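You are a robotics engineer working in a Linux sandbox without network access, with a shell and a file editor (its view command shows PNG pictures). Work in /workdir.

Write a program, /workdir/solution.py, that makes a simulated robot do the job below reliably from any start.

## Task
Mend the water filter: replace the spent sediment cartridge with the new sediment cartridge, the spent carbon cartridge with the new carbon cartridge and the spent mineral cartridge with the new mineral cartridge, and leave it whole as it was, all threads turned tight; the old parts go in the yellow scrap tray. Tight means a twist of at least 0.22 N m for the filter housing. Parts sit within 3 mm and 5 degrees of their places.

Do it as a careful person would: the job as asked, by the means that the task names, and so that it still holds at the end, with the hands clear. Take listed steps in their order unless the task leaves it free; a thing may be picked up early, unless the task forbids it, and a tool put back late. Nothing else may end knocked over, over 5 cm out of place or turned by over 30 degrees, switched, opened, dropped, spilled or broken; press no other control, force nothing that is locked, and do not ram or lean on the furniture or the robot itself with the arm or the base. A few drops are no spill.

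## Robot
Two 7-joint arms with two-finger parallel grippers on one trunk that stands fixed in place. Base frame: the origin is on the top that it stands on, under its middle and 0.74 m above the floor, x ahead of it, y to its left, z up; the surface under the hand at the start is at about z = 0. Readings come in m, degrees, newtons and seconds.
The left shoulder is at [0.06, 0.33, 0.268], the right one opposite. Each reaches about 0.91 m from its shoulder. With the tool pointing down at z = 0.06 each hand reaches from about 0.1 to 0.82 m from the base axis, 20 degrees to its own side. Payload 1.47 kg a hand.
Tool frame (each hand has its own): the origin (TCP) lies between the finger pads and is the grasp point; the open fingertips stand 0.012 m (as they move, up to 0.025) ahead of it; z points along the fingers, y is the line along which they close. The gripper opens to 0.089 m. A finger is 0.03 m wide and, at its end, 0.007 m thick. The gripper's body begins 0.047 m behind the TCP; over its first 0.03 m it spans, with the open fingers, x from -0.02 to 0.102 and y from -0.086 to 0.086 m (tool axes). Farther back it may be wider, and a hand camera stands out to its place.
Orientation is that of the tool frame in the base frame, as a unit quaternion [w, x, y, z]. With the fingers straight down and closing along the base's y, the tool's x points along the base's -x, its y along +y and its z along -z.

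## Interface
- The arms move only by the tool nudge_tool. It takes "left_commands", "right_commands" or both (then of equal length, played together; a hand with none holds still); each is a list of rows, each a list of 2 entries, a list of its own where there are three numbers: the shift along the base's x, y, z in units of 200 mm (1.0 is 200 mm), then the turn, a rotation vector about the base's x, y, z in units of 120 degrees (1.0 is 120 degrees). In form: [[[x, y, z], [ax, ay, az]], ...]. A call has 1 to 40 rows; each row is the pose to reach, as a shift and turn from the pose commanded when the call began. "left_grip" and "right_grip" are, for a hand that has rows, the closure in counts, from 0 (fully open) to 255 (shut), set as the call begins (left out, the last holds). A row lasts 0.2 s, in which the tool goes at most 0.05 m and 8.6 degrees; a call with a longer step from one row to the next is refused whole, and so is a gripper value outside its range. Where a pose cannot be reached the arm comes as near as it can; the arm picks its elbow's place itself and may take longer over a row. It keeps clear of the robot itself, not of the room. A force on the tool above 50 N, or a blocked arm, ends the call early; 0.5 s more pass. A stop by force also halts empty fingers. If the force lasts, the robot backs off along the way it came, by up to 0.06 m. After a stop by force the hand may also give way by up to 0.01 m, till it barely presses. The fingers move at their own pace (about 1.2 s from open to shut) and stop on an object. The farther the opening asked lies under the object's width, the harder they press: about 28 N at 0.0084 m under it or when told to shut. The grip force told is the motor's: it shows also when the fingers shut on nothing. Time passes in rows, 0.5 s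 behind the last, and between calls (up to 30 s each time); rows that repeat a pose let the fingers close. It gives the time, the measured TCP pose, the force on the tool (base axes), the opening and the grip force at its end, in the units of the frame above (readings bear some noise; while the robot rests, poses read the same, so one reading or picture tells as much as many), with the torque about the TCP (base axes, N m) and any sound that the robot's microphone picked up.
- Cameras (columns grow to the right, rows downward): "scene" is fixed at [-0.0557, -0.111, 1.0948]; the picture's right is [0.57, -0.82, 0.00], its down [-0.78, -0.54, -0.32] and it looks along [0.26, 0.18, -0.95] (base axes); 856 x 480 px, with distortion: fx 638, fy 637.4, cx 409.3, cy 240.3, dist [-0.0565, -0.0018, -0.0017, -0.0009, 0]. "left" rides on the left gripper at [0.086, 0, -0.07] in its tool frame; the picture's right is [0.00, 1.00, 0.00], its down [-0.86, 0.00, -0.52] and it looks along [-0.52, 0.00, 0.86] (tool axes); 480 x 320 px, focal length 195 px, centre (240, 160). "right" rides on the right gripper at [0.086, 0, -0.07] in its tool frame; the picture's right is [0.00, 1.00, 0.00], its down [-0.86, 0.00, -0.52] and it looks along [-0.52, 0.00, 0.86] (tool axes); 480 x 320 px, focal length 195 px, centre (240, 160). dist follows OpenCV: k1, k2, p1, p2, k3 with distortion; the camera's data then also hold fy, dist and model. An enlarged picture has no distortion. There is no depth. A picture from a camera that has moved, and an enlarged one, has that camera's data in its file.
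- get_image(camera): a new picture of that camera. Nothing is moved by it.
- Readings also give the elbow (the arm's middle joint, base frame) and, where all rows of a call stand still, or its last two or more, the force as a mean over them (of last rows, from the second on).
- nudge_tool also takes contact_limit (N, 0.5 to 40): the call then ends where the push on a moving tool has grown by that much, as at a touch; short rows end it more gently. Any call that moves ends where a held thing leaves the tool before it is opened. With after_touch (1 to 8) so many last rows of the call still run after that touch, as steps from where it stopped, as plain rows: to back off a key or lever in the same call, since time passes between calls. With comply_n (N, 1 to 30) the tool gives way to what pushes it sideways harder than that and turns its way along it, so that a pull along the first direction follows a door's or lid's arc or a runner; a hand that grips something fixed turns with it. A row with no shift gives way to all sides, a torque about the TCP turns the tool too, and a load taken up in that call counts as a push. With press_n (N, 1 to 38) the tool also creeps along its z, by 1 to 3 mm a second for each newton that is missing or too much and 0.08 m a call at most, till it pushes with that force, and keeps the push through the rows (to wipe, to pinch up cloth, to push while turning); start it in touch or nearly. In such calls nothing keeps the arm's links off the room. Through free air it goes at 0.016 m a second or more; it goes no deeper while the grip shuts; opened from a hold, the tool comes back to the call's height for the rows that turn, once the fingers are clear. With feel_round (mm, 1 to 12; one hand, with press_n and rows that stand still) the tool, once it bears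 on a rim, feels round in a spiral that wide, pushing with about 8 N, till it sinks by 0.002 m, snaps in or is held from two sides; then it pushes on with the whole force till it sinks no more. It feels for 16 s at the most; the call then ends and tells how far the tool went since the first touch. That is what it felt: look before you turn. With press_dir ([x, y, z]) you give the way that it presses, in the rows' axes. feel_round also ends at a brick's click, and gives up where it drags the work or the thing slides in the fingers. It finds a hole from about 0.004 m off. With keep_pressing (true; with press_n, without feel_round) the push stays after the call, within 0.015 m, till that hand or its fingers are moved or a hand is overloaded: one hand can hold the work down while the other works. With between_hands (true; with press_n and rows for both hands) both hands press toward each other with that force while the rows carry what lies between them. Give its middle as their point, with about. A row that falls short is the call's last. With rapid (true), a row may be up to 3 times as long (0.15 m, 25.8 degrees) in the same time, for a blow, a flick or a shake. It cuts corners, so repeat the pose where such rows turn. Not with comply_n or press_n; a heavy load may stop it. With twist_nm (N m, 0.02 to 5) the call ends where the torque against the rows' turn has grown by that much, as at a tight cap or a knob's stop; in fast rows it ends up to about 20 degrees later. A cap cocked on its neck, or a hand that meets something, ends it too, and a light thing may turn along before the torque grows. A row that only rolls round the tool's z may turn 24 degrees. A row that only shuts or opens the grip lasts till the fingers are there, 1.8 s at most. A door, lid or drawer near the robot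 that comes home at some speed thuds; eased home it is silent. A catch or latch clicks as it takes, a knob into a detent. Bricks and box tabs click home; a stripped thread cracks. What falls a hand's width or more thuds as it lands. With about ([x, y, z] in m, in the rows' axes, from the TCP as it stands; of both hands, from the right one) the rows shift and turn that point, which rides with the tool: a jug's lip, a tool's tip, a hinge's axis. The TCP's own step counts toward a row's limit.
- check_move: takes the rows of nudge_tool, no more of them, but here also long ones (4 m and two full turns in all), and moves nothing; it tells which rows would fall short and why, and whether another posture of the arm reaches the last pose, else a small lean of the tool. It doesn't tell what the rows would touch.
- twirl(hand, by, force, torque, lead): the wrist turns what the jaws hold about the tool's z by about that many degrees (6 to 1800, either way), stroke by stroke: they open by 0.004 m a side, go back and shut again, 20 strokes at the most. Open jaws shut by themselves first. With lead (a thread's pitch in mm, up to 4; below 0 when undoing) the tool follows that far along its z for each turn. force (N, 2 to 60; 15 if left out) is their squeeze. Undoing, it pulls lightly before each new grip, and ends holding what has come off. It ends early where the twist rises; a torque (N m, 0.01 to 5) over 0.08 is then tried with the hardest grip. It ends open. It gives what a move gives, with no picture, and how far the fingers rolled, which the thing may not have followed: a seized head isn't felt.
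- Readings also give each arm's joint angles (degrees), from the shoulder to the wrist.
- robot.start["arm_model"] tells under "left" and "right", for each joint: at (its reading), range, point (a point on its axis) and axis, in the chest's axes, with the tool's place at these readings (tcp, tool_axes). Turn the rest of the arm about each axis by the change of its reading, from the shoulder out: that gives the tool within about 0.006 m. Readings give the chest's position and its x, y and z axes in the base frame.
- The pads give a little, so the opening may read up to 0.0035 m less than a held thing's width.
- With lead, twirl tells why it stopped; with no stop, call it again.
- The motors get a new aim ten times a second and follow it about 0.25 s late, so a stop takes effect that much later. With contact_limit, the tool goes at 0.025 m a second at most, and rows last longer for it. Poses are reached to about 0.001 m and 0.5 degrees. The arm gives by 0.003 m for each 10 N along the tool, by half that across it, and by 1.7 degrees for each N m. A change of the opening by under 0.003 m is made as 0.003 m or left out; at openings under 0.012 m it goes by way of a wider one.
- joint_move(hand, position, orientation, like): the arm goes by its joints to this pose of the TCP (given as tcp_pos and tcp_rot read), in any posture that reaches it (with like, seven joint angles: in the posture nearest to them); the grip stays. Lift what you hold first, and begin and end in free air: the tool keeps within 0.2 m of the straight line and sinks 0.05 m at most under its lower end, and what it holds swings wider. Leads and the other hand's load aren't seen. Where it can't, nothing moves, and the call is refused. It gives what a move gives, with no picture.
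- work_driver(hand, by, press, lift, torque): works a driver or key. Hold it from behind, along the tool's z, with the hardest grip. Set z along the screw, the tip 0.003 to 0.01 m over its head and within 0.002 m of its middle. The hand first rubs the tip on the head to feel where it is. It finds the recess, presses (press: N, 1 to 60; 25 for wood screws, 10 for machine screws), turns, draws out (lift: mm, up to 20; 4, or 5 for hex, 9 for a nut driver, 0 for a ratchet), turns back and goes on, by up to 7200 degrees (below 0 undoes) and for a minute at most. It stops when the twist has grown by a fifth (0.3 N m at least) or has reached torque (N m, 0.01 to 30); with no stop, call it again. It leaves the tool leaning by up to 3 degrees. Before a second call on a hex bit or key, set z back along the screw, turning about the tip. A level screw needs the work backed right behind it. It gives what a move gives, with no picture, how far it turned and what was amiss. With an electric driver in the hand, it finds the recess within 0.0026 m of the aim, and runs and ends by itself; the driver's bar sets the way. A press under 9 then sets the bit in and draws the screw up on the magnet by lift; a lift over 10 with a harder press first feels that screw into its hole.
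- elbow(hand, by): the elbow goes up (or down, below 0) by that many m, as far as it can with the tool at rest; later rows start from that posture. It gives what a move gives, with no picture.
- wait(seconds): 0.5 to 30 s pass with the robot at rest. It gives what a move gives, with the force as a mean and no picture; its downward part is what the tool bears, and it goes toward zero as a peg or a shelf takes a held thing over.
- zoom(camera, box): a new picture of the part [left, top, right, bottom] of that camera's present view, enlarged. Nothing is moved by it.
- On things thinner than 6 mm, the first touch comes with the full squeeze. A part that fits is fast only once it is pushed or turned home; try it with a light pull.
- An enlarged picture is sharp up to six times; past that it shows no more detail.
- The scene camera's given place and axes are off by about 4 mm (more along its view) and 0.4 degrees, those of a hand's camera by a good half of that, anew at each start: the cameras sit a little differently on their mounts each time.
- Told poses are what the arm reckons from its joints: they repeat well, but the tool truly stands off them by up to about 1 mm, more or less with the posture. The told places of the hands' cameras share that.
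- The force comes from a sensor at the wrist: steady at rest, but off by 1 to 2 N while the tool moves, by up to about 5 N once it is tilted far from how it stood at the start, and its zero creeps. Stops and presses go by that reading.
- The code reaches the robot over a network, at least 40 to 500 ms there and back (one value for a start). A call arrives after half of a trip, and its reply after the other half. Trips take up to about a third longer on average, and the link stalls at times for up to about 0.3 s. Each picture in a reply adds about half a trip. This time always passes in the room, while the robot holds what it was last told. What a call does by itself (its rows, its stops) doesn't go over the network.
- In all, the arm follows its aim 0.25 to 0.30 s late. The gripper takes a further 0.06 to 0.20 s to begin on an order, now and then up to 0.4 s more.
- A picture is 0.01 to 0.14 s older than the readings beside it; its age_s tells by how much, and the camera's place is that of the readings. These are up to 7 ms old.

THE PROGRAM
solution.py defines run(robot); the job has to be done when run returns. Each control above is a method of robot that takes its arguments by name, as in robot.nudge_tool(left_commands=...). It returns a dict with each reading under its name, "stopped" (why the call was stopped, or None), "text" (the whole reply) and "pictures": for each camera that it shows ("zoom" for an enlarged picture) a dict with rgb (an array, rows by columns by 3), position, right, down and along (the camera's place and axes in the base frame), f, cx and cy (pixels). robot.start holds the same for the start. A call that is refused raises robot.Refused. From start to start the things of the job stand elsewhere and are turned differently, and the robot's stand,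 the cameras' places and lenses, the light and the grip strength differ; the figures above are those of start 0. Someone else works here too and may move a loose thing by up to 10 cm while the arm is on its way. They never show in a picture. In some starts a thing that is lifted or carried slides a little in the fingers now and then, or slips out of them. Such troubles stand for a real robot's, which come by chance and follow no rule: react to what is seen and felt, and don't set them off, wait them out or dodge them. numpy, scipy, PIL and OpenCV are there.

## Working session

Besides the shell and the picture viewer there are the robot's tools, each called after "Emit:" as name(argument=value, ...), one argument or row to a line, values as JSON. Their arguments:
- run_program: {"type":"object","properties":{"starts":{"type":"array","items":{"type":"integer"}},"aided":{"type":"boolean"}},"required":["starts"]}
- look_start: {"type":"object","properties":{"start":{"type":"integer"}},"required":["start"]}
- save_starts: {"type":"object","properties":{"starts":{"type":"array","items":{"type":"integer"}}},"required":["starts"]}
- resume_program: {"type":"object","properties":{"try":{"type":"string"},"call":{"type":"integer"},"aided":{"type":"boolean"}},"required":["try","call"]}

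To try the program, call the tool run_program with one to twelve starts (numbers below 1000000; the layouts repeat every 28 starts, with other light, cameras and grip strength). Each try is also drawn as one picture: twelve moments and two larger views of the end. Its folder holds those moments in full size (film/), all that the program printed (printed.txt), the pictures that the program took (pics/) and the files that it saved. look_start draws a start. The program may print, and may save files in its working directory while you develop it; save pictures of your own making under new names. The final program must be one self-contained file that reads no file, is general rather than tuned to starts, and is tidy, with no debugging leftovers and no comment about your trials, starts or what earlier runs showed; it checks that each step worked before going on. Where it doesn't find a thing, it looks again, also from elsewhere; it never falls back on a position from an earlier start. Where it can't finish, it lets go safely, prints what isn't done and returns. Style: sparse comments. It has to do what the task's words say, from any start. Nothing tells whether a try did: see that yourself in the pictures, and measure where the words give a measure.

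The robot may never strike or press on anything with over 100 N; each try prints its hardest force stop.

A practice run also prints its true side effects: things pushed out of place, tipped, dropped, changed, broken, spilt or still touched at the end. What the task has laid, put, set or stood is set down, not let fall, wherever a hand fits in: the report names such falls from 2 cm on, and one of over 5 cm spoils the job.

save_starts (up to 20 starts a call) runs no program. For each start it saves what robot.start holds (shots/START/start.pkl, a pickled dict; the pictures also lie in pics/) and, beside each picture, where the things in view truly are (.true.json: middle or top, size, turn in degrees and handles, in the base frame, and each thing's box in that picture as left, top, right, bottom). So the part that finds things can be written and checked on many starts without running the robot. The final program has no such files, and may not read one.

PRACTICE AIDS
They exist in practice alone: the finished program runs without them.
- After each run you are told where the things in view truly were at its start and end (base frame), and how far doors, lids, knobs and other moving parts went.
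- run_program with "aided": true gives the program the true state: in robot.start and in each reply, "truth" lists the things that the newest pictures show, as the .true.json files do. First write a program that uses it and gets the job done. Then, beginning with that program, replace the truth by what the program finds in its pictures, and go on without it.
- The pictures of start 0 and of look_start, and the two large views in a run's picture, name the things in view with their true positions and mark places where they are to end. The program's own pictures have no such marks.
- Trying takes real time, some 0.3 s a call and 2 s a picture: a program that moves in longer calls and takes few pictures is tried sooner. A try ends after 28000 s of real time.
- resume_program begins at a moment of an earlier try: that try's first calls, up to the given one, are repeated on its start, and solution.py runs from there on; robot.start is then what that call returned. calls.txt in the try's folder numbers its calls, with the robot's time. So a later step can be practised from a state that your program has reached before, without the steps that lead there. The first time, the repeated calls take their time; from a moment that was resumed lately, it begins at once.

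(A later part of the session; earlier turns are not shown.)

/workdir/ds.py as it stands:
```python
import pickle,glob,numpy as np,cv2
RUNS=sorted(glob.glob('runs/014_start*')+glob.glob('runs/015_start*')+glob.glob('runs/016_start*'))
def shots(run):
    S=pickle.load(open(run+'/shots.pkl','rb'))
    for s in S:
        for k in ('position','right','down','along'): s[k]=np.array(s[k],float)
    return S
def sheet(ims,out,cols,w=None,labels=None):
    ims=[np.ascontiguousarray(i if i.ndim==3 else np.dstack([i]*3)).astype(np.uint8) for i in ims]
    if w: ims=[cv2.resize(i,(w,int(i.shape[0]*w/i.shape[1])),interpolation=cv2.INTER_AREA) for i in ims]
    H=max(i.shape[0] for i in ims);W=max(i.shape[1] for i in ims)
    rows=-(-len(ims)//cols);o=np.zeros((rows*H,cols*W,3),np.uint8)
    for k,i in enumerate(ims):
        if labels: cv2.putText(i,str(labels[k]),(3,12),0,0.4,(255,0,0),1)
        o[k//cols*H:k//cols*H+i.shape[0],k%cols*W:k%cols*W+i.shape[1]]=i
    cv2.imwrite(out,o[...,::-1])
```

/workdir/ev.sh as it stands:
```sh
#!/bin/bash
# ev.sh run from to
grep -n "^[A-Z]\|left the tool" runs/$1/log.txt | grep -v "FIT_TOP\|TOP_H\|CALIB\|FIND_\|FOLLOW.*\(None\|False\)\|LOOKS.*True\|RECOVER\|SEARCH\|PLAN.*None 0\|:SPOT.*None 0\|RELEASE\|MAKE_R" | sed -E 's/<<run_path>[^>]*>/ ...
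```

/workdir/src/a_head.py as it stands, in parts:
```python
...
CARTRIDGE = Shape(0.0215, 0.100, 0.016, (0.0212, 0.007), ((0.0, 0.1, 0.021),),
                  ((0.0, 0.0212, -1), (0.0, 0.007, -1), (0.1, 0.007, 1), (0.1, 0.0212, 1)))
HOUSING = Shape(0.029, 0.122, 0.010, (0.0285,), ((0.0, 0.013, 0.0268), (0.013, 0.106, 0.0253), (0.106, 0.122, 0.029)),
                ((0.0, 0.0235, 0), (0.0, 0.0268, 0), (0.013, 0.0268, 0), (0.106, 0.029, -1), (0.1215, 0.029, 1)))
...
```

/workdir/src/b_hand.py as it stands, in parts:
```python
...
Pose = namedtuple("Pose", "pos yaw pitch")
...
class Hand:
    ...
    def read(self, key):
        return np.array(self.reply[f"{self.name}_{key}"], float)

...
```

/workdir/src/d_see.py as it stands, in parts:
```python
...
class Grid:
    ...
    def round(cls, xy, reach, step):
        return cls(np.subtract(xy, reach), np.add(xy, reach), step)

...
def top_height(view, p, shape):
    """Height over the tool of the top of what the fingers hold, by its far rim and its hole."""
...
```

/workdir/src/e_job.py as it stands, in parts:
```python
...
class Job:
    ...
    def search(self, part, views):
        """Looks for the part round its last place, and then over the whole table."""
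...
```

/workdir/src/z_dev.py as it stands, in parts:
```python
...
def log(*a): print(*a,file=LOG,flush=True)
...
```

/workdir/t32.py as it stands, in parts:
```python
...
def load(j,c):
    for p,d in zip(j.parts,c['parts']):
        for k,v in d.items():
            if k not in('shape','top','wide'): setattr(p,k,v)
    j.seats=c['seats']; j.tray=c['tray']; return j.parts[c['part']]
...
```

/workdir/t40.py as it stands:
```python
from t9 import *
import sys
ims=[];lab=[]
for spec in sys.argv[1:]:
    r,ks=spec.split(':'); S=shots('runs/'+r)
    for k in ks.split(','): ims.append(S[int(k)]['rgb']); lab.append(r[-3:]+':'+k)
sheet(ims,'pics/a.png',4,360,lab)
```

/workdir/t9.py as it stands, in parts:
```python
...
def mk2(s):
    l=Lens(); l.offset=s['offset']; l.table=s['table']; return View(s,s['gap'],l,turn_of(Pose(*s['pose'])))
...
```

```bash
cd /workdir && python3 t40.py 021_start108:49 021_start114:57 024_start140:130 027_start181:22,44 024_start133:143,153 027_start197:43; for r in 021_start108:49 021_start114:57 024_start140:130 027_start181:22 027_start181:44; do d=${r%:*}; k=${r#*:}; echo == $r; grep -A14 "shot $k " runs/$d/log.txt | cut -c1-170; done; sed -n 1,30p t1.py
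```

```text
== 021_start108:49
  shot 49 step/carry
FIT_HOLD (([ 0.3257 -0.4703  0.284 ],-192.8401,0.0000),(0.0215,0.1000,0.0160,(0.0212,0.0070)),(0.0000,0.0840,0.0000)) -> (0.0000,0.1100,0.0020) 0.4s
  410.8 r n=3 p=[0.3255, -0.4702, 0.3037] F=[0.4, -0.1, -2.1] Tz=-0.01 g=0.0428 el=-0.2741 q=[-27 -35  -1 136   0  80 -15]   
  411.7 r n=0 p=[0.3243, -0.4704, 0.3102] F=[0.1, -0.2, -1.7] Tz=-0.01 g=0.0428 el=-0.2731 q=[-27 -35  -1 135   0  80 -15]   
  shot 50 step/carry
FIT_HOLD (([ 0.3237 -0.4699  0.31  ],-192.8401,0.0000),(0.0215,0.1000,0.0160,(0.0212,0.0070)),(0.0000,0.1100,0.0020)) -> (0.0000,0.1100,0.0020) 0.4s
FIND_TRAY (Grid) -> ([ 0.262  -0.4419],8.7562) 0.1s
FOLLOW_TRAY ((View)) -> False 0.1s
LOOKS_FREE (View,(tray,[ 0.3257 -0.4703],0.0040,0.0000)) -> True 0.1s
  413.4 r n=3 p=[0.3241, -0.47, 0.2798] F=[0.7, -0.1, -1.7] Tz=0.01 g=0.0428 el=-0.274 q=[-27 -36  -1 140   0  76 -15]   
  420.9 r n=8 p=[0.3243, -0.4702, 0.1164] F=[0.2, 0.3, 0.2] Tz=0.01 g=0.0428 el=-0.3009 q=[-26 -24  -2 160  -1  44 -14] {'contact_limit': 4.0} stopped in row 7 (right han
  422.0 r n=3 p=[0.324, -0.4705, 0.1164] F=[0.1, 0.5, 0.8] Tz=0.01 g=0.0428 el=-0.3009 q=[-26 -24  -2 160  -1  44 -15] {'contact_limit': 4.0} stopped in row 2 (right hand
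FEEL_DOWN (([ 0.3237 -0.4699  0.096 ],-192.8401,0.0000),4.0000) -> 0.0204 0.0s
SET_DOWN (right,<spent carbon cartridge [ 0.3204 -0.12  ] 0.030 None>,([ 0.3237 -0.4699  0.114 ],-192.8401,0.0000),(tray,[ 0.3257 -0.4703],0.0040,0.0000)) -> True 0.0s
  423.5 r n=1 p=[0.324, -0.4705, 0.1163] F=[0.7, 0.0, 0.1] Tz=0.01 g=0.0643 el=-0.302 q=[-26 -24  -2 160  -1  44 -15] {'right_grip': 69}  
== 021_start114:57
  shot 57 step/carry
FIT_HOLD (([ 0.2477 -0.5397  0.284 ],-198.1681,0.0000),(0.0215,0.1000,0.0160,(0.0212,0.0070)),(0.0000,0.0840,0.0000)) -> (-30.0000,0.1240,-0.0200) 0.4s
  562.0 r n=3 p=[0.2476, -0.54, 0.3038] F=[-0.8, 0.1, -2.0] Tz=-0.01 g=0.0408 el=-0.2269 q=[-46 -39  -1 138  -1  81 -29]   
  563.6 r n=0 p=[0.2607, -0.4946, 0.3242] F=[-1.2, -0.2, -1.0] Tz=-0.06 g=0.0408 el=-0.3091 q=[-38 -17  -1 118   0 109   0]   
  shot 58 step/carry
FIT_HOLD (([ 0.2607 -0.4945  0.324 ],-219.3281,-30.0000),(0.0215,0.1000,0.0160,(0.0212,0.0070)),(-30.0000,0.1240,-0.0200)) -> (-30.0000,0.1240,-0.0200) 0.4s
LOOKS_FREE (View,(tray,[ 0.2453 -0.4818],0.0040,0.0000)) -> True 0.0s
  565.7 r n=3 p=[0.2607, -0.4946, 0.2938] F=[-0.7, -0.4, -1.7] Tz=-0.05 g=0.0408 el=-0.31 q=[-38 -17  -1 122   0 104   0]   
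  573.5 r n=8 p=[0.2604, -0.4946, 0.1273] F=[-0.5, 0.0, 0.4] Tz=-0.02 g=0.0408 el=-0.343 q=[-37  -6  -2 141   0  75   0] {'contact_limit': 4.0} stopped in row 8 (right ha
  574.6 r n=3 p=[0.2605, -0.4946, 0.1273] F=[-0.9, 0.3, 0.4] Tz=-0.04 g=0.0408 el=-0.3441 q=[-37  -6  -2 141   0  75   0] {'contact_limit': 4.0} stopped in row 2 (right h
FEEL_DOWN (([ 0.2607 -0.4945  0.11  ],-219.3281,-30.0000),4.0000) -> 0.0173 0.0s
SET_DOWN (right,<spent mineral cartridge [ 0.3182 -0.3199] 0.030 None>,([ 0.2607 -0.4945  0.128 ],-219.3281,-30.0000),(tray,[ 0.2453 -0.4818],0.0040,0.0000)) -> True 0.0s
  576.1 r n=1 p=[0.2607, -0.4948, 0.1273] F=[-0.5, -0.3, 0.3] Tz=-0.04 g=0.0644 el=-0.3441 q=[-37  -6  -2 141   0  75   0] {'right_grip': 69}  
  577.7 r n=4 p=[0.2606, -0.4943, 0.1824] F=[-0.5, -0.3, 0.1] Tz=-0.04 g=0.0644 el=-0.326 q=[-37 -12  -2 137   0  85   0]   
RELEASE (right,<spent mineral cartridge [ 0.2453 -0.4818] 0.004 None>,(tray,[ 0.2453 -0.4818],0.0040,0.0000),False) raised Lost(<<run_path>.Part object at 0x7fd5c3a39eb0>
== 024_start140:130
  shot 130 make_room/carry/carry
FIT_HOLD (([0.56  0.36  0.312],183.4336,0.0000),(0.0290,0.1220,0.0100,(0.0285)),(0.0000,0.1120,0.0000)) -> (3.0000,0.1260,0.0100) 0.5s
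  1208.7 l n=3 p=[0.5599, 0.3604, 0.3318] F=[0.3, -0.4, -0.5] Tz=-0.02 g=0.057 el=0.3319 q=[  6   4 -10  95   1  81  -1]   
  1210.2 l n=0 p=[0.5497, 0.3591, 0.3258] F=[0.0, -0.7, -0.7] Tz=-0.01 g=0.057 el=0.3331 q=[  6  -1  -9 102   0  75   0]   
  shot 131 make_room/carry/carry
LOOKS_FREE (View,(table,[0.56 0.36],0.0000,0.0099)) -> True 0.0s
  1212.2 l n=3 p=[0.5502, 0.3591, 0.2963] F=[0.0, -0.8, -0.3] Tz=0.0 g=0.057 el=0.3328 q=[  6   0  -9 107   0  70   0]   
  1220.2 l n=8 p=[0.5498, 0.3598, 0.1297] F=[0.2, -0.6, 0.3] Tz=0.01 g=0.057 el=0.3289 q=[  5   9  -9 124   2  44  -1] {'contact_limit': 4.0} stopped in row 7 (left hand)
  1221.5 l n=3 p=[0.5499, 0.3598, 0.1293] F=[-0.3, -0.7, 0.2] Tz=0.0 g=0.057 el=0.3289 q=[  5   9  -9 124   2  44  -1] {'contact_limit': 4.0} stopped in row 2 (left hand)
FEEL_DOWN (([0.55   0.3594 0.108 ],183.4336,3.0000),4.0000) -> 0.0213 0.0s
SET_DOWN (left,<sediment housing [0.4202 0.2199] 0.000 None>,([0.55   0.3594 0.126 ],183.4336,3.0000),(table,[0.56 0.36],0.0000,0.0099)) -> True 0.0s
  1223.2 l n=1 p=[0.5503, 0.3598, 0.1293] F=[0.0, -0.8, 0.2] Tz=0.01 g=0.0799 el=0.3289 q=[  5   9  -9 124   2  44  -1] {'left_grip': 26}  
  1225.1 l n=5 p=[0.55, 0.3598, 0.2005] F=[-0.2, -0.5, 0.0] Tz=0.0 g=0.0799 el=0.332 q=[  5   3  -9 118   1  55   0]   
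RELEASE (left,<sediment housing [0.56 0.36] 0.000 None>,(table,[0.56 0.36],0.0000,0.0099),False) raised Lost(<<run_path>.Part object at 0x7f2c94b09040>)
MAKE_ROOM (<spent sediment cartridge [0.4584 0.116 ] 0.000 [-0.14 -0.99  0.  ]>) raised Lost(<<run_path>.Part object at 0x7f2c94b09040>)
== 027_start181:22
  shot 22 step/carry
FIT_HOLD (([0.2699 0.2299 0.284 ],139.4964,0.0000),(0.0215,0.1000,0.0160,(0.0212,0.0070)),(0.0000,0.0840,0.0000)) -> (0.0000,0.1060,-0.0020) 0.3s
  157.7 l n=3 p=[0.2699, 0.2296, 0.3038] F=[-0.5, 0.1, -0.5] Tz=-0.01 g=0.0408 el=0.4121 q=[ 26 -50   0 144   0  86 -15]   
  159.4 l n=0 p=[0.3421, 0.3803, 0.3061] F=[-0.3, -0.3, -0.6] Tz=0.01 g=0.0408 el=0.3062 q=[-10 -38   0 137   0  81   0]   
  shot 23 step/carry
LOOKS_FREE (View,(table,[0.34 0.38],0.0000,0.0127)) -> True 0.0s
  160.8 l n=3 p=[0.3422, 0.38, 0.2757] F=[-0.3, -0.2, -0.3] Tz=0.0 g=0.0408 el=0.3069 q=[-10 -38   0 142   0  76   0]   
  168.8 l n=8 p=[0.3419, 0.3797, 0.1045] F=[0.0, -0.1, 0.6] Tz=0.0 g=0.0408 el=0.3183 q=[-10 -25   0 163   0  42   0] {'contact_limit': 4.0} stopped in row 8 (left hand):
  169.8 l n=3 p=[0.3418, 0.3797, 0.1045] F=[-0.2, 0.0, 0.9] Tz=0.0 g=0.0408 el=0.3183 q=[-10 -25   0 163   0  42   0] {'contact_limit': 4.0} stopped in row 2 (left hand):
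FEEL_DOWN (([0.342  0.3804 0.088 ],190.1247,0.0000),4.0000) -> 0.0165 0.0s
SET_DOWN (left,<new sediment cartridge [0.2588 0.3732] 0.000 None>,([0.342  0.3804 0.106 ],190.1247,0.0000),(table,[0.34 0.38],0.0000,0.0127)) -> True 0.0s
  171.1 l n=1 p=[0.3418, 0.3797, 0.1044] F=[0.0, 0.0, 0.0] Tz=0.0 g=0.0651 el=0.3183 q=[-10 -25   0 163   0  42   0] {'left_grip': 69}  
  172.7 l n=5 p=[0.3417, 0.3796, 0.1777] F=[-0.3, 0.0, -0.4] Tz=-0.01 g=0.0651 el=0.3109 q=[ -9 -34   0 156   0  58   0]   
RELEASE (left,<new sediment cartridge [0.34 0.38] 0.000 None>,(table,[0.34 0.38],0.0000,0.0127),False) raised Lost(<<run_path>.Part object at 0x7f25695bfc50>)
  173.7 l n=1 p=[0.3419, 0.3796, 0.1776] F=[-0.2, -0.1, -0.3] Tz=-0.01 g=0.0651 el=0.3109 q=[ -9 -34   0 156   0  58   0] {'left_grip': 69}  
== 027_start181:44
  shot 44 step/carry
FIT_HOLD (([0.2699 0.2299 0.284 ],139.4964,0.0000),(0.0215,0.1000,0.0160,(0.0212,0.0070)),(0.0000,0.0840,0.0000)) -> (3.0000,0.1100,0.0020) 0.4s
  257.2 l n=3 p=[0.2697, 0.2309, 0.3041] F=[-0.4, 0.1, -0.5] Tz=0.0 g=0.0408 el=0.4119 q=[ 26 -50   0 144   0  86 -15]   
  259.8 l n=0 p=[0.3374, 0.3791, 0.3097] F=[-0.3, 0.0, -0.1] Tz=0.0 g=0.0408 el=0.3041 q=[-10 -42   0 140   0  79   0]   
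  shot 45 step/carry
LOOKS_FREE (View,(table,[0.34 0.38],0.0000,0.0127)) -> True 0.0s
  261.2 l n=3 p=[0.3379, 0.3793, 0.2799] F=[-0.2, 0.3, -0.1] Tz=-0.01 g=0.0408 el=0.3041 q=[-10 -42   0 145   0  74   0]   
  269.0 l n=8 p=[0.3382, 0.3793, 0.1107] F=[-0.4, 0.4, -0.4] Tz=-0.01 g=0.0408 el=0.3138 q=[-10 -29   0 166  -1  40   0] {'contact_limit': 4.0} stopped in row 8 (left han
  270.0 l n=3 p=[0.339, 0.3794, 0.1106] F=[-0.4, 0.3, 0.1] Tz=0.0 g=0.0408 el=0.314 q=[-10 -29   0 166  -1  40   0] {'contact_limit': 4.0} stopped in row 2 (left hand): t
FEEL_DOWN (([0.338  0.3796 0.092 ],190.1247,3.0000),4.0000) -> 0.0186 0.0s
SET_DOWN (left,<new sediment cartridge [0.3403 0.3808] 0.000 None>,([0.338  0.3796 0.11  ],190.1247,3.0000),(table,[0.34 0.38],0.0000,0.0127)) -> True 0.0s
  271.2 l n=1 p=[0.3378, 0.379, 0.1106] F=[-0.2, 0.3, 0.1] Tz=0.01 g=0.0651 el=0.314 q=[-10 -30   0 166  -1  40   1] {'left_grip': 69}  
  272.7 l n=4 p=[0.3378, 0.379, 0.1782] F=[-0.3, 0.3, -0.1] Tz=0.01 g=0.0651 el=0.308 q=[ -9 -38   0 159  -1  56   0]   
RELEASE (left,<new sediment cartridge [0.34 0.38] 0.000 None>,(table,[0.34 0.38],0.0000,0.0127),False) raised Lost(<<run_path>.Part object at 0x7f25695bfc50>)
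  273.6 l n=1 p=[0.3379, 0.379, 0.178] F=[-0.3, 0.2, 0.1] Tz=0.01 g=0.0651 el=0.3078 q=[ -9 -38   0 159  -1  56   0] {'left_grip': 69}  
from ds import *
import time
exec(''.join(open(f'src/{n}.py').read() for n in ('a_head','b_hand','c_room','d_see','e_job')))
def truth(S):
    T={}
    for s in S:
        for t in s['truth']:
            if 'centre' in t: T[t['name']+(str(round(t['centre'][1],2)) if t['name']=='filter housing' else '')]=t
    return T
def setup(run):
    A=shots(run); lens={'left':Lens(),'right':Lens()}
    mk=lambda s:View(s,s['gap'],lens[s['hand']],turn_of(Pose(*s['pose'])))
    S=[s for s in A if s['tag']=='survey']; V=[mk(s) for s in S]
    for l in lens.values(): l.table=table_hue([v for v in V if v.lens is l])
    return A,truth(S),V,mk
```

View /workdir/pics/a.png

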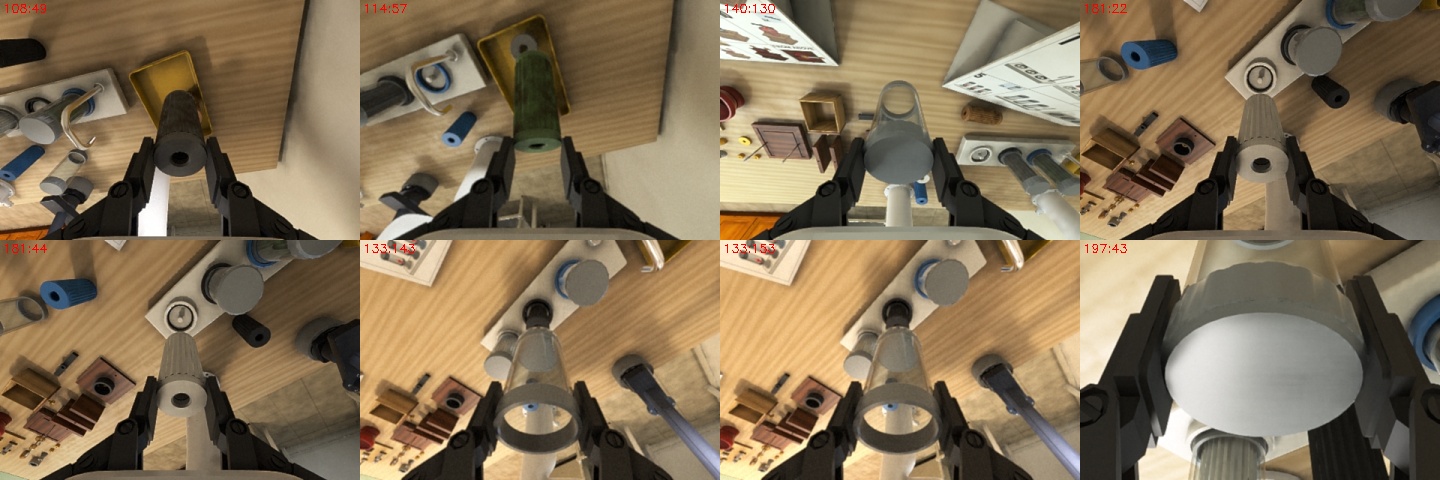

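```bash
cd /workdir && cat > t55.py <<'E'
from t9 import *
S=shots('runs/024_start133')
ims=[cv2.resize(S[143]['rgb'][80:320,120:360],(480,480),interpolation=cv2.INTER_CUBIC)]+[cv2.resize(S[k]['rgb'],(720,480)) for k in (141,142)]
cv2.imwrite('pics/a.png',np.hstack(ims)[...,::-1])
for t in S[143]['truth']:
    if 'hous' in t['name']: print(t)
E
python3 t55.py; ./ev.sh 024_start133 | sed -n '1,400p' | grep -n -i "drop\|FIT_HOLD" | head -30 | cut -c1-200
```

```text
{'name': 'filter housing', 'centre': [0.32, 0.18, 0.091], 'size': [0.058, 0.058, 0.122], 'yaw': -70.0, 'tilt': 0, 'foot_top_z': [0.03, 0.152]}
{'name': 'filter housing', 'centre': [0.317, 0.08, 0.261], 'size': [0.058, 0.058, 0.122], 'yaw': -115.0, 'tilt': 180, 'foot_top_z': [0.2, 0.323]}
{'name': 'filter housing', 'centre': [0.32, -0.02, 0.091], 'size': [0.058, 0.058, 0.122], 'yaw': -90.0, 'tilt': 0, 'foot_top_z': [0.03, 0.152]}
4:63:DROPPED sediment housing [0.426 0.256 0.312]
21:196:FIT_HOLD (([ 0.390 -0.199 0.284 ],121.940,0),(0,0.084,0)) -> (0,0.084,0)
26:227:FIT_HOLD (([0.319 0.179 0.284],134.761,0),(0,0.084,0)) -> (0,0.084,0)
31:255:FIT_HOLD (([0.319 0.179 0.312],134.761,0),(0,0.112,0)) -> (0,0.112,0)
39:315:FIT_HOLD (([0.16 0.04 0.312],109.025,0),(0,0.112,0)) -> (0,0.112,0)
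49:384:DROPPED spent carbon [ 0.359 -0.109 0.284]
62:487:FIT_HOLD (([0.318 0.079 0.284 ],135.868,0),(0,0.084,0)) -> (0,0.084,0)
67:516:DROPPED carbon housing [0.194 0.05 0.312]
91:701:FIT_HOLD (([0.318 0.079 0.312 ],135.868,0),(0,0.112,0)) -> (-21,0.152,-0.020)
98:751:FIT_HOLD (([0.318 0.079 0.312 ],135.868,0),(0,0.112,0)) -> (-21,0.152,-0.020)
105:801:FIT_HOLD (([0.318 0.079 0.312 ],135.868,0),(0,0.112,0)) -> (-21,0.152,-0.018)
112:851:FIT_HOLD (([0.318 0.079 0.312 ],135.868,0),(0,0.112,0)) -> (-21,0.152,-0.020)
119:901:FIT_HOLD (([0.318 0.079 0.312 ],135.868,0),(0,0.112,0)) -> (0,0.112,0)
122:917:FIT_HOLD (([0.16 0.04 0.312],109.025,0),(0,0.112,0)) -> (0,0.112,0)
143:1038:FIT_HOLD (([0.318 0.079 0.312 ],135.868,0),(0,0.112,0)) -> (0,0.112,0)
151:1098:FIT_HOLD (([0.16 0.04 0.312],109.025,0),(0,0.112,0)) -> (0,0.112,0)
156:1128:FIT_HOLD (([ 0.391 -0.257 0.284 ],-107.701,0),(0,0.084,0)) -> (0,0.084,0)
161:1160:FIT_HOLD (([ 0.318 -0.021 0.284 ],231.398,-12),(-12,0.084,0)) -> (-12,0.084,0)
166:1189:FIT_HOLD (([ 0.318 -0.021 0.312 ],126.398,0),(0,0.112,0)) -> (0,0.112,0)
```

View /workdir/pics/a.png

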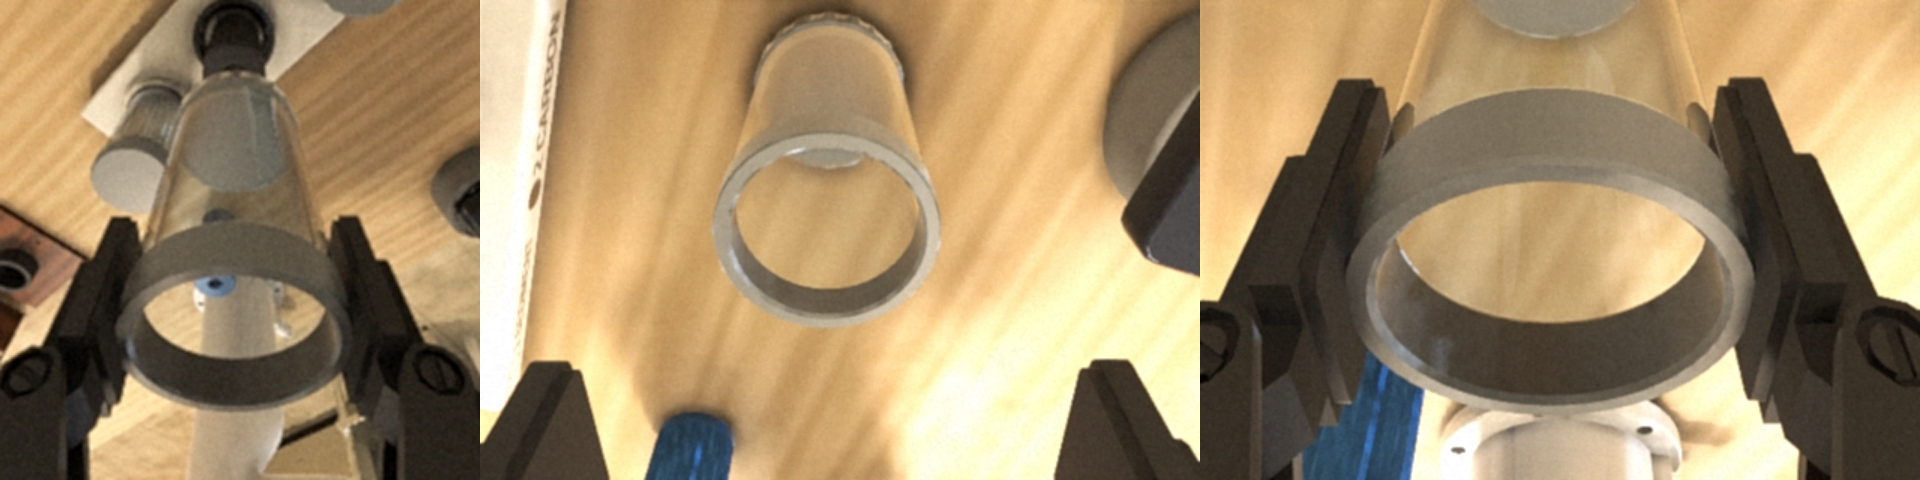

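```bash
cd /workdir && ./ev.sh 024_start133 510 1100 190 | grep -v "FEEL_DOWN\|SET_DOWN\|PLAN" | head -60; python3 - <<'E'
import pickle
S=pickle.load(open('/workdir/runs/024_start133/shots.pkl','rb'))
last=None
for i,s in enumerate(S):
    h=[(t['centre'],t['tilt']) for t in s['truth'] if 'hous' in t['name'] and 'centre' in t and t['tilt']>5]
    if h and h!=last and 100<i<220: print(i,s['tag'],h)
    last=h or last
E
```

```text
516:DROPPED carbon housing [0.194 0.05 0.312]
536:CANDIDATES ((View,View,View,View),[0.241 0.061],<carbon housing [0.241 0.061] 0.000 None>) -> ((0.738,[ 0.148 -0.002],-0.003,[-0.636 -0.770 -0.038]))
547:STUDY (<carbon housing [0.241 0.061] 0.000 None>,[ 0.148 -0.002],-0.003,[-0.636 -0.770 -0.038]) -> ([ 0.149 -0.003],0,[-0.638 -0.77 0. ])
549:TRUTH {'name': 'filter housing', 'centre': [0.151, -0.001, 0.029], 'size': [0.058, 0.058, 0.122], 'yaw': 140.0, 'tilt': 90, 'foot_top_z': [-0.007, 0.065]}
559:REFUSED joint_move left [0.159 0.041 0.267] [114. -50. -0. 168. -69. 76. 116.] it found no way there; nothing moved
560: 864.3 l n=0 p=[0.157, 0.021, 0.248] F=[-0.6, -1.0, 0.1] Tz=-0.01 g=0.023 el=0.461 q=[ 91 -36 -17 146 -10 64 -6] stopped (left hand): the held thing left the tool; the commanded pose is 
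580:CANDIDATES ((View,View,View,View),[0.157 0.021],<carbon housing [0.157 0.021] 0.000 [-0.64 -0.77 0. ]>) -> ((0.679,[ 0.167 -0.104],-0.001,[-0.061 0.997 0.019]),(0.454,[ 0.178 -0.213 ],-0
590:STUDY (<carbon housing [0.157 0.021] 0.000 [-0.64 -0.77 0. ]>,[ 0.167 -0.104],-0.001,[-0.061 0.997 0.019]) -> None
599:STUDY (<carbon housing [0.157 0.021] 0.000 [-0.64 -0.77 0. ]>,[ 0.178 -0.213 ],-0.006,[ 0.118 -0.992 -0.033]) -> None
608:CANDIDATES ([0.2 0.11],<carbon housing [0.157 0.021] 0.000 [-0.64 -0.77 0. ]>) -> ((0.648,[ 0.165 -0.103 ],0,[ 0.110 -0.992 0.057]))
619:STUDY (<carbon housing [0.157 0.021] 0.000 [-0.64 -0.77 0. ]>,[ 0.165 -0.103 ],0,[ 0.110 -0.992 0.057]) -> None
628:CANDIDATES ([ 0.2 -0.11],<carbon housing [0.157 0.021] 0.000 [-0.64 -0.77 0. ]>) -> ((0.598,[ 0.167 -0.101 ],0.003,[-0.048 0.998 0.017 ]),(0.475,[ 0.317 -0.304],0.035,[-0.576 0.509 0.638
639:STUDY (<carbon housing [0.157 0.021] 0.000 [-0.64 -0.77 0. ]>,[ 0.167 -0.101 ],0.003,[-0.048 0.998 0.017 ]) -> ([ 0.170 -0.099],0,[ 0.054 -0.998 0. ])
641:TRUTH {'name': 'filter housing', 'centre': [0.169, -0.1, 0.029], 'size': [0.058, 0.058, 0.122], 'yaw': -176.0, 'tilt': 90, 'foot_top_z': [-0.01, 0.068]}
682:CANDIDATES ((View,View,View,View),[0.16 0.04],<carbon housing [0.16 0.04] 0.000 None>) -> ((1.005,[0.16 0.038],0,None))
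684:TRUTH {'name': 'filter housing', 'centre': [0.161, 0.039, 0.061], 'size': [0.058, 0.058, 0.122], 'yaw': -142.0, 'tilt': 180, 'foot_top_z': [0.0, 0.122]}
701:FIT_HOLD (([0.318 0.079 0.312 ],135.868,0),(0,0.112,0)) -> (-21,0.152,-0.020)
732:CANDIDATES ((View,View,View,View),[0.16 0.04],<carbon housing [0.16 0.04] 0.000 None>) -> ((1.033,[0.156 0.052],0,None))
734:TRUTH {'name': 'filter housing', 'centre': [0.156, 0.054, 0.061], 'size': [0.058, 0.058, 0.122], 'yaw': -141.0, 'tilt': 180, 'foot_top_z': [0.0, 0.122]}
751:FIT_HOLD (([0.318 0.079 0.312 ],135.868,0),(0,0.112,0)) -> (-21,0.152,-0.020)
782:CANDIDATES ((View,View,View,View),[0.16 0.04],<carbon housing [0.16 0.04] 0.000 None>) -> ((1.005,[0.156 0.052],0,None))
784:TRUTH {'name': 'filter housing', 'centre': [0.155, 0.053, 0.061], 'size': [0.058, 0.058, 0.122], 'yaw': -142.0, 'tilt': 180, 'foot_top_z': [0.0, 0.122]}
801:FIT_HOLD (([0.318 0.079 0.312 ],135.868,0),(0,0.112,0)) -> (-21,0.152,-0.018)
832:CANDIDATES ((View,View,View,View),[0.16 0.04],<carbon housing [0.16 0.04] 0.000 None>) -> ((1.002,[0.156 0.052],0,None))
834:TRUTH {'name': 'filter housing', 'centre': [0.155, 0.052, 0.061], 'size': [0.058, 0.058, 0.122], 'yaw': -145.0, 'tilt': 180, 'foot_top_z': [0.0, 0.122]}
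851:FIT_HOLD (([0.318 0.079 0.312 ],135.868,0),(0,0.112,0)) -> (-21,0.152,-0.020)
882:CANDIDATES ((View,View,View,View),[0.16 0.04],<carbon housing [0.16 0.04] 0.000 None>) -> ((1.045,[0.156 0.054],0,None))
884:TRUTH {'name': 'filter housing', 'centre': [0.157, 0.056, 0.061], 'size': [0.058, 0.058, 0.122], 'yaw': -150.0, 'tilt': 180, 'foot_top_z': [0.0, 0.122]}
901:FIT_HOLD (([0.318 0.079 0.312 ],135.868,0),(0,0.112,0)) -> (0,0.112,0)
917:FIT_HOLD (([0.16 0.04 0.312],109.025,0),(0,0.112,0)) -> (0,0.112,0)
943: 1389.0 l n=11 p=[0.160, 0.041, 0.276] F=[-0.3, -0.9, 0.3] Tz=0.0 g=0.018 el=0.443 q=[ 68 -34 2 140 1 74 -1] stopped in row 9 (left hand): the held thing left the tool; the commanded pos
963:CANDIDATES ((View,View,View,View),[0.160 0.041],<carbon housing [0.160 0.041] 0.000 None>) -> ((0.564,[0.178 0.210],-0.001,[-0.836 -0.547 0.008]))
972:STUDY (<carbon housing [0.160 0.041] 0.000 None>,[0.178 0.210],-0.001,[-0.836 -0.547 0.008]) -> ([0.18 0.207],0,[-0.830 -0.557 0. ])
974:TRUTH {'name': 'filter housing', 'centre': [0.181, 0.207, 0.029], 'size': [0.058, 0.058, 0.122], 'yaw': -57.0, 'tilt': 90, 'foot_top_z': [-0.004, 0.063]}
984:REFUSED joint_move left [0.141 0.101 0.302] [ 11. -46. -0. 159. 54. 104. -125.] it found no way there; nothing moved
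985:REFUSED joint_move left [0.141 0.101 0.302] [ -5. -47. 12. 158. 57. 113. -130.] it found no way there; nothing moved
986:REFUSED joint_move left [0.141 0.101 0.302] [ -22. -51. 24. 157. 60. 124. -137.] it found no way there; nothing moved
987:REFUSED joint_move left [0.141 0.101 0.302] [ -51. -65. 40. 154. 62. 147. -151.] it found no way there; nothing moved
1019:CANDIDATES ((View,View,View,View),[0.14 0.1 ],<carbon housing [0.14 0.1 ] 0.000 None>) -> ((1.051,[0.14 0.1 ],0,None))
1021:TRUTH {'name': 'filter housing', 'centre': [0.14, 0.1, 0.061], 'size': [0.058, 0.058, 0.122], 'yaw': -51.0, 'tilt': 0, 'foot_top_z': [0.0, 0.122]}
1038:FIT_HOLD (([0.318 0.079 0.312 ],135.868,0),(0,0.112,0)) -> (0,0.112,0)
1073:SCREW (<carbon housing [0.319 0.079 ] 0.030 None>,[0.318 0.079 ]) -> None
1091:UNSCREW (left,<mineral housing [ 0.318 -0.021 ] 0.030 None>) -> None
1098:FIT_HOLD (([0.16 0.04 0.312],109.025,0),(0,0.112,0)) -> (0,0.112,0)
106 recover/views_over [([0.169, -0.1, 0.029], 90)]
134 step/carry/carry [([0.161, 0.039, 0.261], 179)]
135 recover/views_over [([0.161, 0.039, 0.061], 180)]
142 step/carry/carry [([0.161, 0.04, 0.061], 180)]
143 step/carry/carry [([0.317, 0.08, 0.261], 180)]
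144 step/carry/carry [([0.161, 0.04, 0.304], 159)]
145 recover/views_over [([0.156, 0.054, 0.061], 180)]
153 step/carry/carry [([0.317, 0.079, 0.262], 180)]
154 step/carry/carry [([0.161, 0.039, 0.305], 159)]
155 recover/views_over [([0.155, 0.053, 0.061], 180)]
162 step/carry/carry [([0.156, 0.053, 0.061], 180)]
163 step/carry/carry [([0.317, 0.079, 0.261], 180)]
164 step/carry/carry [([0.159, 0.04, 0.305], 159)]
165 recover/views_over [([0.155, 0.052, 0.061], 180)]
173 step/carry/carry [([0.317, 0.08, 0.261], 180)]
174 step/carry/carry [([0.159, 0.039, 0.304], 159)]
175 recover/views_over [([0.157, 0.056, 0.061], 180)]
183 step/carry/carry [([0.319, 0.08, 0.261], 180)]
184 carry/set_down/bears [([0.318, 0.08, 0.191], 179)]
185 carry/set_down/bears [([0.315, 0.083, 0.191], 179)]
186 step/carry/carry [([0.16, 0.041, 0.262], 180)]
187 release/spot [([0.16, 0.042, 0.061], 180)]
190 recover/views_over [([0.181, 0.207, 0.029], 90)]
```

```bash
cd /workdir && python3 - <<'E'
import glob,re,numpy as np
for f in sorted(glob.glob('runs/0[12]*/log.txt')):
    L=open(f).read().split('\n'); st=None
    for i,l in enumerate(L):
        if l.startswith('STUDY') and 'housing' in l and '-> None' not in l:
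            m=re.search(r'-> \(\[.*?\],[-0-9.]+,\[(.*?)\]\)',l); st=np.array(m.group(1).split(),float) if m else None
        if l.startswith('TRUTH') and 'housing' in l:
            t=eval(l[6:]); 
            if st is not None and abs(t['tilt']-90)<30:
                a=np.degrees(np.arctan2(st[1],st[0])); print(f[5:-8],i,'study',round(a),'truth',t['yaw'],'diff',round((a-t['yaw'])%360),t['tilt'])
            elif t['tilt']>150: print(f[5:-8],i,'INVERTED')
            st=None
E
```

```text
024_start100 97 study -90 truth -179.0 diff 89 90
024_start100 701 study -50 truth -139.0 diff 89 90
024_start100 746 study -50 truth -139.0 diff 89 90
024_start133 93 study -86 truth -177.0 diff 91 90
024_start133 136 study -91 truth -180.0 diff 89 89
024_start133 548 study -130 truth 140.0 diff 90 90
024_start133 640 study -87 truth -176.0 diff 89 90
024_start133 683 INVERTED
024_start133 733 INVERTED
024_start133 783 INVERTED
024_start133 833 INVERTED
024_start133 883 INVERTED
024_start133 973 study -146 truth -57.0 diff 271 90
024_start134 93 study -76 truth 15.0 diff 269 90
024_start134 136 study -86 truth 4.0 diff 270 90
024_start134 181 study -86 truth -176.0 diff 90 90
024_start134 225 study -86 truth 5.0 diff 269 90
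024_start134 277 study -150 truth -60.0 diff 270 90
024_start134 463 study 88 truth -2.0 diff 90 90
024_start134 515 study -150 truth 121.0 diff 89 90
024_start134 591 study -151 truth -55.0 diff 264 94
024_start134 636 study -81 truth 9.0 diff 270 90
024_start134 714 study -81 truth 9.0 diff 270 90
024_start134 757 study -82 truth 9.0 diff 269 90
024_start134 800 study -83 truth 8.0 diff 269 90
024_start134 896 study -81 truth 10.0 diff 269 90
024_start134 939 study -82 truth 8.0 diff 270 90
024_start134 982 study -82 truth 8.0 diff 270 90
024_start134 1025 study -83 truth 8.0 diff 269 90
024_start136 314 study -10 truth -145.0 diff 135 71
024_start136 369 study -91 truth 179.0 diff 90 90
024_start136 675 study 77 truth -13.0 diff 90 90
024_start136 792 study 76 truth -13.0 diff 89 90
024_start137 94 study -159 truth -70.0 diff 271 90
024_start137 486 study -8 truth -114.0 diff 106 107
024_start137 538 study -152 truth -61.0 diff 269 90
024_start141 713 study 2 truth -74.0 diff 76 112
024_start142 300 study -24 truth 66.0 diff 270 90
024_start142 375 study -24 truth 66.0 diff 270 90
024_start142 427 study 30 truth 120.0 diff 270 90
024_start143 94 study -6 truth -117.0 diff 111 74
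024_start143 141 study -5 truth -117.0 diff 112 74
024_start143 182 study -5 truth -117.0 diff 112 74
024_start143 234 study 180 truth 90.0 diff 90 90
024_start144 497 study 86 truth -4.0 diff 90 90
024_start144 549 study -151 truth 120.0 diff 89 90
024_start145 93 study 71 truth -19.0 diff 90 90
026_start136 98 study -85 truth -175.0 diff 90 90
026_start136 162 study -150 truth 121.0 diff 89 90
026_start143 563 study 125 truth -145.0 diff 270 90
026_start143 833 study -70 truth 21.0 diff 269 90
026_start143 884 study -69 truth 22.0 diff 269 89
026_start143 936 study -71 truth 20.0 diff 269 89
026_start143 988 study -73 truth 17.0 diff 270 90
026_start143 1041 study -78 truth 12.0 diff 270 90
026_start143 1093 study -78 truth 12.0 diff 270 90
026_start143 1144 study -80 truth 10.0 diff 270 90
026_start162 105 study 156 truth -114.0 diff 270 90
026_start162 219 study 120 truth -150.0 diff 270 90
026_start163 304 study 169 truth 77.0 diff 92 90
026_start163 367 study -61 truth -151.0 diff 90 90
026_start164 96 study 116 truth -155.0 diff 271 89
026_start164 947 study -69 truth -156.0 diff 87 90
026_start164 999 study -70 truth -160.0 diff 90 90
026_start164 1049 study -72 truth -161.0 diff 89 90
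026_start165 95 study 169 truth -162.0 diff 331 111
026_start165 157 study 90 truth 0.0 diff 90 90
026_start165 638 study -8 truth 83.0 diff 269 90
026_start165 734 study 120 truth 30.0 diff 90 90
026_start166 343 study -138 truth 132.0 diff 90 90
026_start166 394 study -139 truth 131.0 diff 90 90
026_start166 566 study 30 truth -60.0 diff 90 89
026_start166 626 study -90 truth -179.0 diff 89 89
026_start167 272 study 145 truth -125.0 diff 270 90
026_start168 94 study -78 truth -167.0 diff 89 90
026_start168 478 study 111 truth 19.0 diff 92 90
026_start169 654 study -93 truth 178.0 diff 89 90
026_start169 783 study -93 truth 177.0 diff 90 90
026_start170 331 study -25 truth 67.0 diff 268 90
026_start170 385 study -23 truth 66.0 diff 271 90
```

```bash
cd /workdir && cat src/z_drop.py && cat > t56.py <<'E'
from t9 import *
import glob,re
rows=[]
for f in sorted(glob.glob('runs/02[0-7]*/log.txt')):
    run=f[:-8]; L=open(f).read().split('\n'); S=None; first=None; k=None
    for l in L:
        m=re.match(r'\s+shot (\d+)',l)
        if m: k=int(m.group(1))
        if l.startswith('TOP_HEIGHT') and 'bears' not in lastshot: first=float(re.search(r'-> ([-0-9.]+)',l).group(1))
        if m: lastshot=l
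        if l.startswith('PLAN'): first=None
        if l.startswith('FIT_HOLD') and first is not None:
            m=re.search(r',\(([-0-9.,]+)\)\) -> \(([-0-9.,]+)\)',l)
            S=S or shots(run); s=S[k]; sh=HOUSING if '0.1220' in l else CARTRIDGE
            p=Pose(*s['pose']); th=top_height(mk2(s),p,sh)
            rows.append((run[5:],k,sh is HOUSING,p.pitch,first,th,m.group(1)!=m.group(2),m.group(2)))
pickle.dump(rows,open('data/holds.pkl','wb'))
d=np.array([r[5]-r[4] for r in rows]); print(len(rows),np.percentile(np.abs(d),[50,90,95,99]).round(4))
for r in rows:
    if r[6] or abs(r[5]-r[4])>0.003: print(r[0],r[1],'H' if r[2] else 'c',r[3],f'{r[4]:.4f} {r[5]:.4f}',r[7] if r[6] else '')
E
python3 t56.py
```

```text
# ---- practice: let things fall on purpose, and spoil remembered places
RNG=None; STATE={'n':0,'armed':False,'drops':0}
P_DROP,P_MOVE,P_BASE,T_MAX,SEED=0.45,0.06,0.03,1300,2
_swing=Hand.swing; _carry=Job.carry
def swing(self,goal,hang=0.02):
    job=self.robot.job
    if job.held is not None and STATE['armed'] and self is job.hand:
        STATE['armed']=False; part=job.held
        f=np.clip(RNG.uniform(-0.1,1.2),0,1); a=self.pose
        mid=Pose(a.pos+(goal.pos-a.pos)*f,a.yaw+(goal.yaw-a.yaw)*f,a.pitch)
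        if _swing(self,mid,hang):
            d=(goal.pos-a.pos); d=d/np.linalg.norm(d)*RNG.choice([0,0.005,0.012,0.025])
            rows=[Pose(mid.pos+d*k,mid.yaw,mid.pitch) for k in (1,2,3,4)]
            self.play(rows,gap=self.gap+0.007); self.play([self.pose],gap=0.0)
            self.reply=dict(self.reply,stopped='the held thing left the tool'); STATE['drops']+=1
            log('DROPPED',part.name,mid.pos.round(3)); return False
        elif self.slipped: return False
    return _swing(self,goal,hang)
def carry(self,part,goals,near):
    global RNG
    if RNG is None: RNG=np.random.default_rng(int(1e4*abs(self.robot.start['right_tcp_pos'][0]))+SEED)
    if self.robot.t>T_MAX: P=0
    else: P=1
    STATE['armed']=all(p.axis is None or self.scrapped(p) for p in self.parts) and RNG.random()<P*P_DROP and STATE.get('last') is not part
    if STATE['armed']: STATE['last']=part
    if part.axis is None and part.foot==0 and RNG.random()<P*P_MOVE:
        part.xy=part.xy+RNG.uniform(0.02,0.1)*heading(RNG.uniform(0,360)); log('SPOILT',part.name)
    elif part.threaded and RNG.random()<P*P_BASE:
        d=RNG.uniform(0.02,0.06)*heading(RNG.uniform(0,360)); log('SPOILT base',d); print('base',end='; ')
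        for p in [p for p in self.parts if any(p.stands_on(s) for s in self.seats)]: p.xy=p.xy+d
        self.seats=[s+d for s in self.seats]; self.map_filter()
    return _carry(self,part,goals,near)
_search=Job.search; _cand=Job.candidates; CASES=[]
def true_of(self,part,n):
    T=[t for s in self.robot.shots[-n:] for t in s['truth'] if 'centre' in t and (t['name']==part.name or 'housing' in t['name'] and 'housing' in part.name)]
    T=[t for t in T if not any(o is not part and o.shape is part.shape and dist(t['centre'][:2],o.xy)<0.01 and t['tilt']<3 for o in self.parts)]
    return T[-1] if T else None
def cand(self,views,near,part):
    F=_cand(self,views,near,part); t=true_of(self,part,len(views)); n=len(self.robot.shots)
    CASES.append(dict(shots=list(range(n-len(views),n)),part=self.parts.index(part),parts=[dict(vars(p),shape=p.shape is HOUSING) for p in self.parts],seats=list(self.seats),tray=tuple(self.tray),truth=t,low=near,high=near))
    pickle.dump(CASES,open('cases.pkl','wb')); return F
def search(self,part,views):
    n=len(self.robot.shots)-len(views)
    try: _search(self,part,views)
    finally:
        t=true_of(self,part,len(self.robot.shots)-n)
        ok=bool(t and not part.missing and dist(part.xy,t['centre'][:2])<0.008 and (part.axis is None)==(abs(t['tilt']-90)>72))
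        log('TRUTH',t)
        if not ok: print(round(self.robot.t),part.name[:9],t and round(t['tilt']),f"BAD {t and t['centre']}",end='; ')
        elif part.axis is not None: print('L',end='')
Hand.swing=swing; Job.carry=carry; Job.candidates=cand; Job.search=search
899 [0.0005 0.0013 0.0021 0.0142]
021_start108 49 c 0.0 0.0167 -0.0122 0.0000,0.1100,0.0020
021_start108 50 c 0.0 0.0167 -0.0132 
021_start108 70 c 0.0 0.0165 0.0097 
021_start111 68 H 0.0 0.0103 0.0049 
021_start114 27 H 0.0 0.0093 0.0023 
021_start114 57 c 0.0 0.0142 -0.0220 -30.0000,0.1240,-0.0200
021_start114 58 c -30.0 0.0142 -0.0118 
021_start119 15 H 0.0 0.0097 -0.0146 
021_start119 39 c 0.0 0.0133 0.0095 
023_start128 260 c -12.0 0.0156 0.0099 
023_start128 264 c 0.0 0.0152 0.0102 
024_start133 143 H 0.0 0.0121 0.0123 -21.0000,0.1520,-0.0200
024_start133 153 H 0.0 0.0057 0.0123 -21.0000,0.1520,-0.0200
024_start133 163 H 0.0 0.0070 0.0088 -21.0000,0.1520,-0.0180
024_start133 173 H 0.0 0.0123 0.0082 -21.0000,0.1520,-0.0200
024_start133 183 H 0.0 0.0119 -0.0025 
024_start134 242 H 0.0 0.0077 -0.0065 
024_start140 130 H 0.0 0.0075 -0.0102 3.0000,0.1260,0.0100
024_start140 212 H 0.0 0.0075 -0.0008 
024_start140 219 H 0.0 0.0074 0.0037 
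024_start140 270 H 0.0 0.0075 0.0030 
024_start141 59 c 0.0 0.0155 0.0094 
024_start141 89 c 0.0 -0.0003 0.0130 
024_start142 126 H 0.0 0.0098 0.0025 
024_start144 236 H 0.0 0.0090 0.0121 
025_start150 14 H 0.0 0.0085 0.0035 
025_start150 58 c -12.0 0.0150 0.0097 
025_start153 22 c 0.0 0.0139 0.0092 
025_start153 51 H 0.0 0.0099 0.0038 
025_start157 73 H 0.0 0.0090 0.0046 
026_start164 141 c -12.0 0.0157 0.0092 
026_start169 186 H 0.0 0.0110 0.0012 
026_start169 187 H 0.0 0.0110 0.0009 
026_start169 188 H 0.0 0.0110 -0.0013 
027_start181 22 c 0.0 0.0138 -0.0050 0.0000,0.1060,-0.0020
027_start181 44 c 0.0 0.0140 -0.0112 3.0000,0.1100,0.0020
027_start197 44 H 0.0 0.0110 0.0110 -18.0000,0.1420,-0.0120
027_start197 56 H 0.0 0.0113 0.0109 -15.0000,0.1520,-0.0120
027_start197 68 H 0.0 0.0110 0.0109 -18.0000,0.1500,-0.0100
027_start197 80 H 0.0 0.0113 0.0104 -21.0000,0.1500,-0.0200
027_start197 92 H 0.0 0.0106 0.0101 -18.0000,0.1420,-0.0100
027_start197 104 H 0.0 0.0111 0.0106 -15.0000,0.1480,-0.0080
027_start199 43 H 0.0 0.0105 0.0064 
027_start201 32 H 0.0 0.0083 -0.0041 
```

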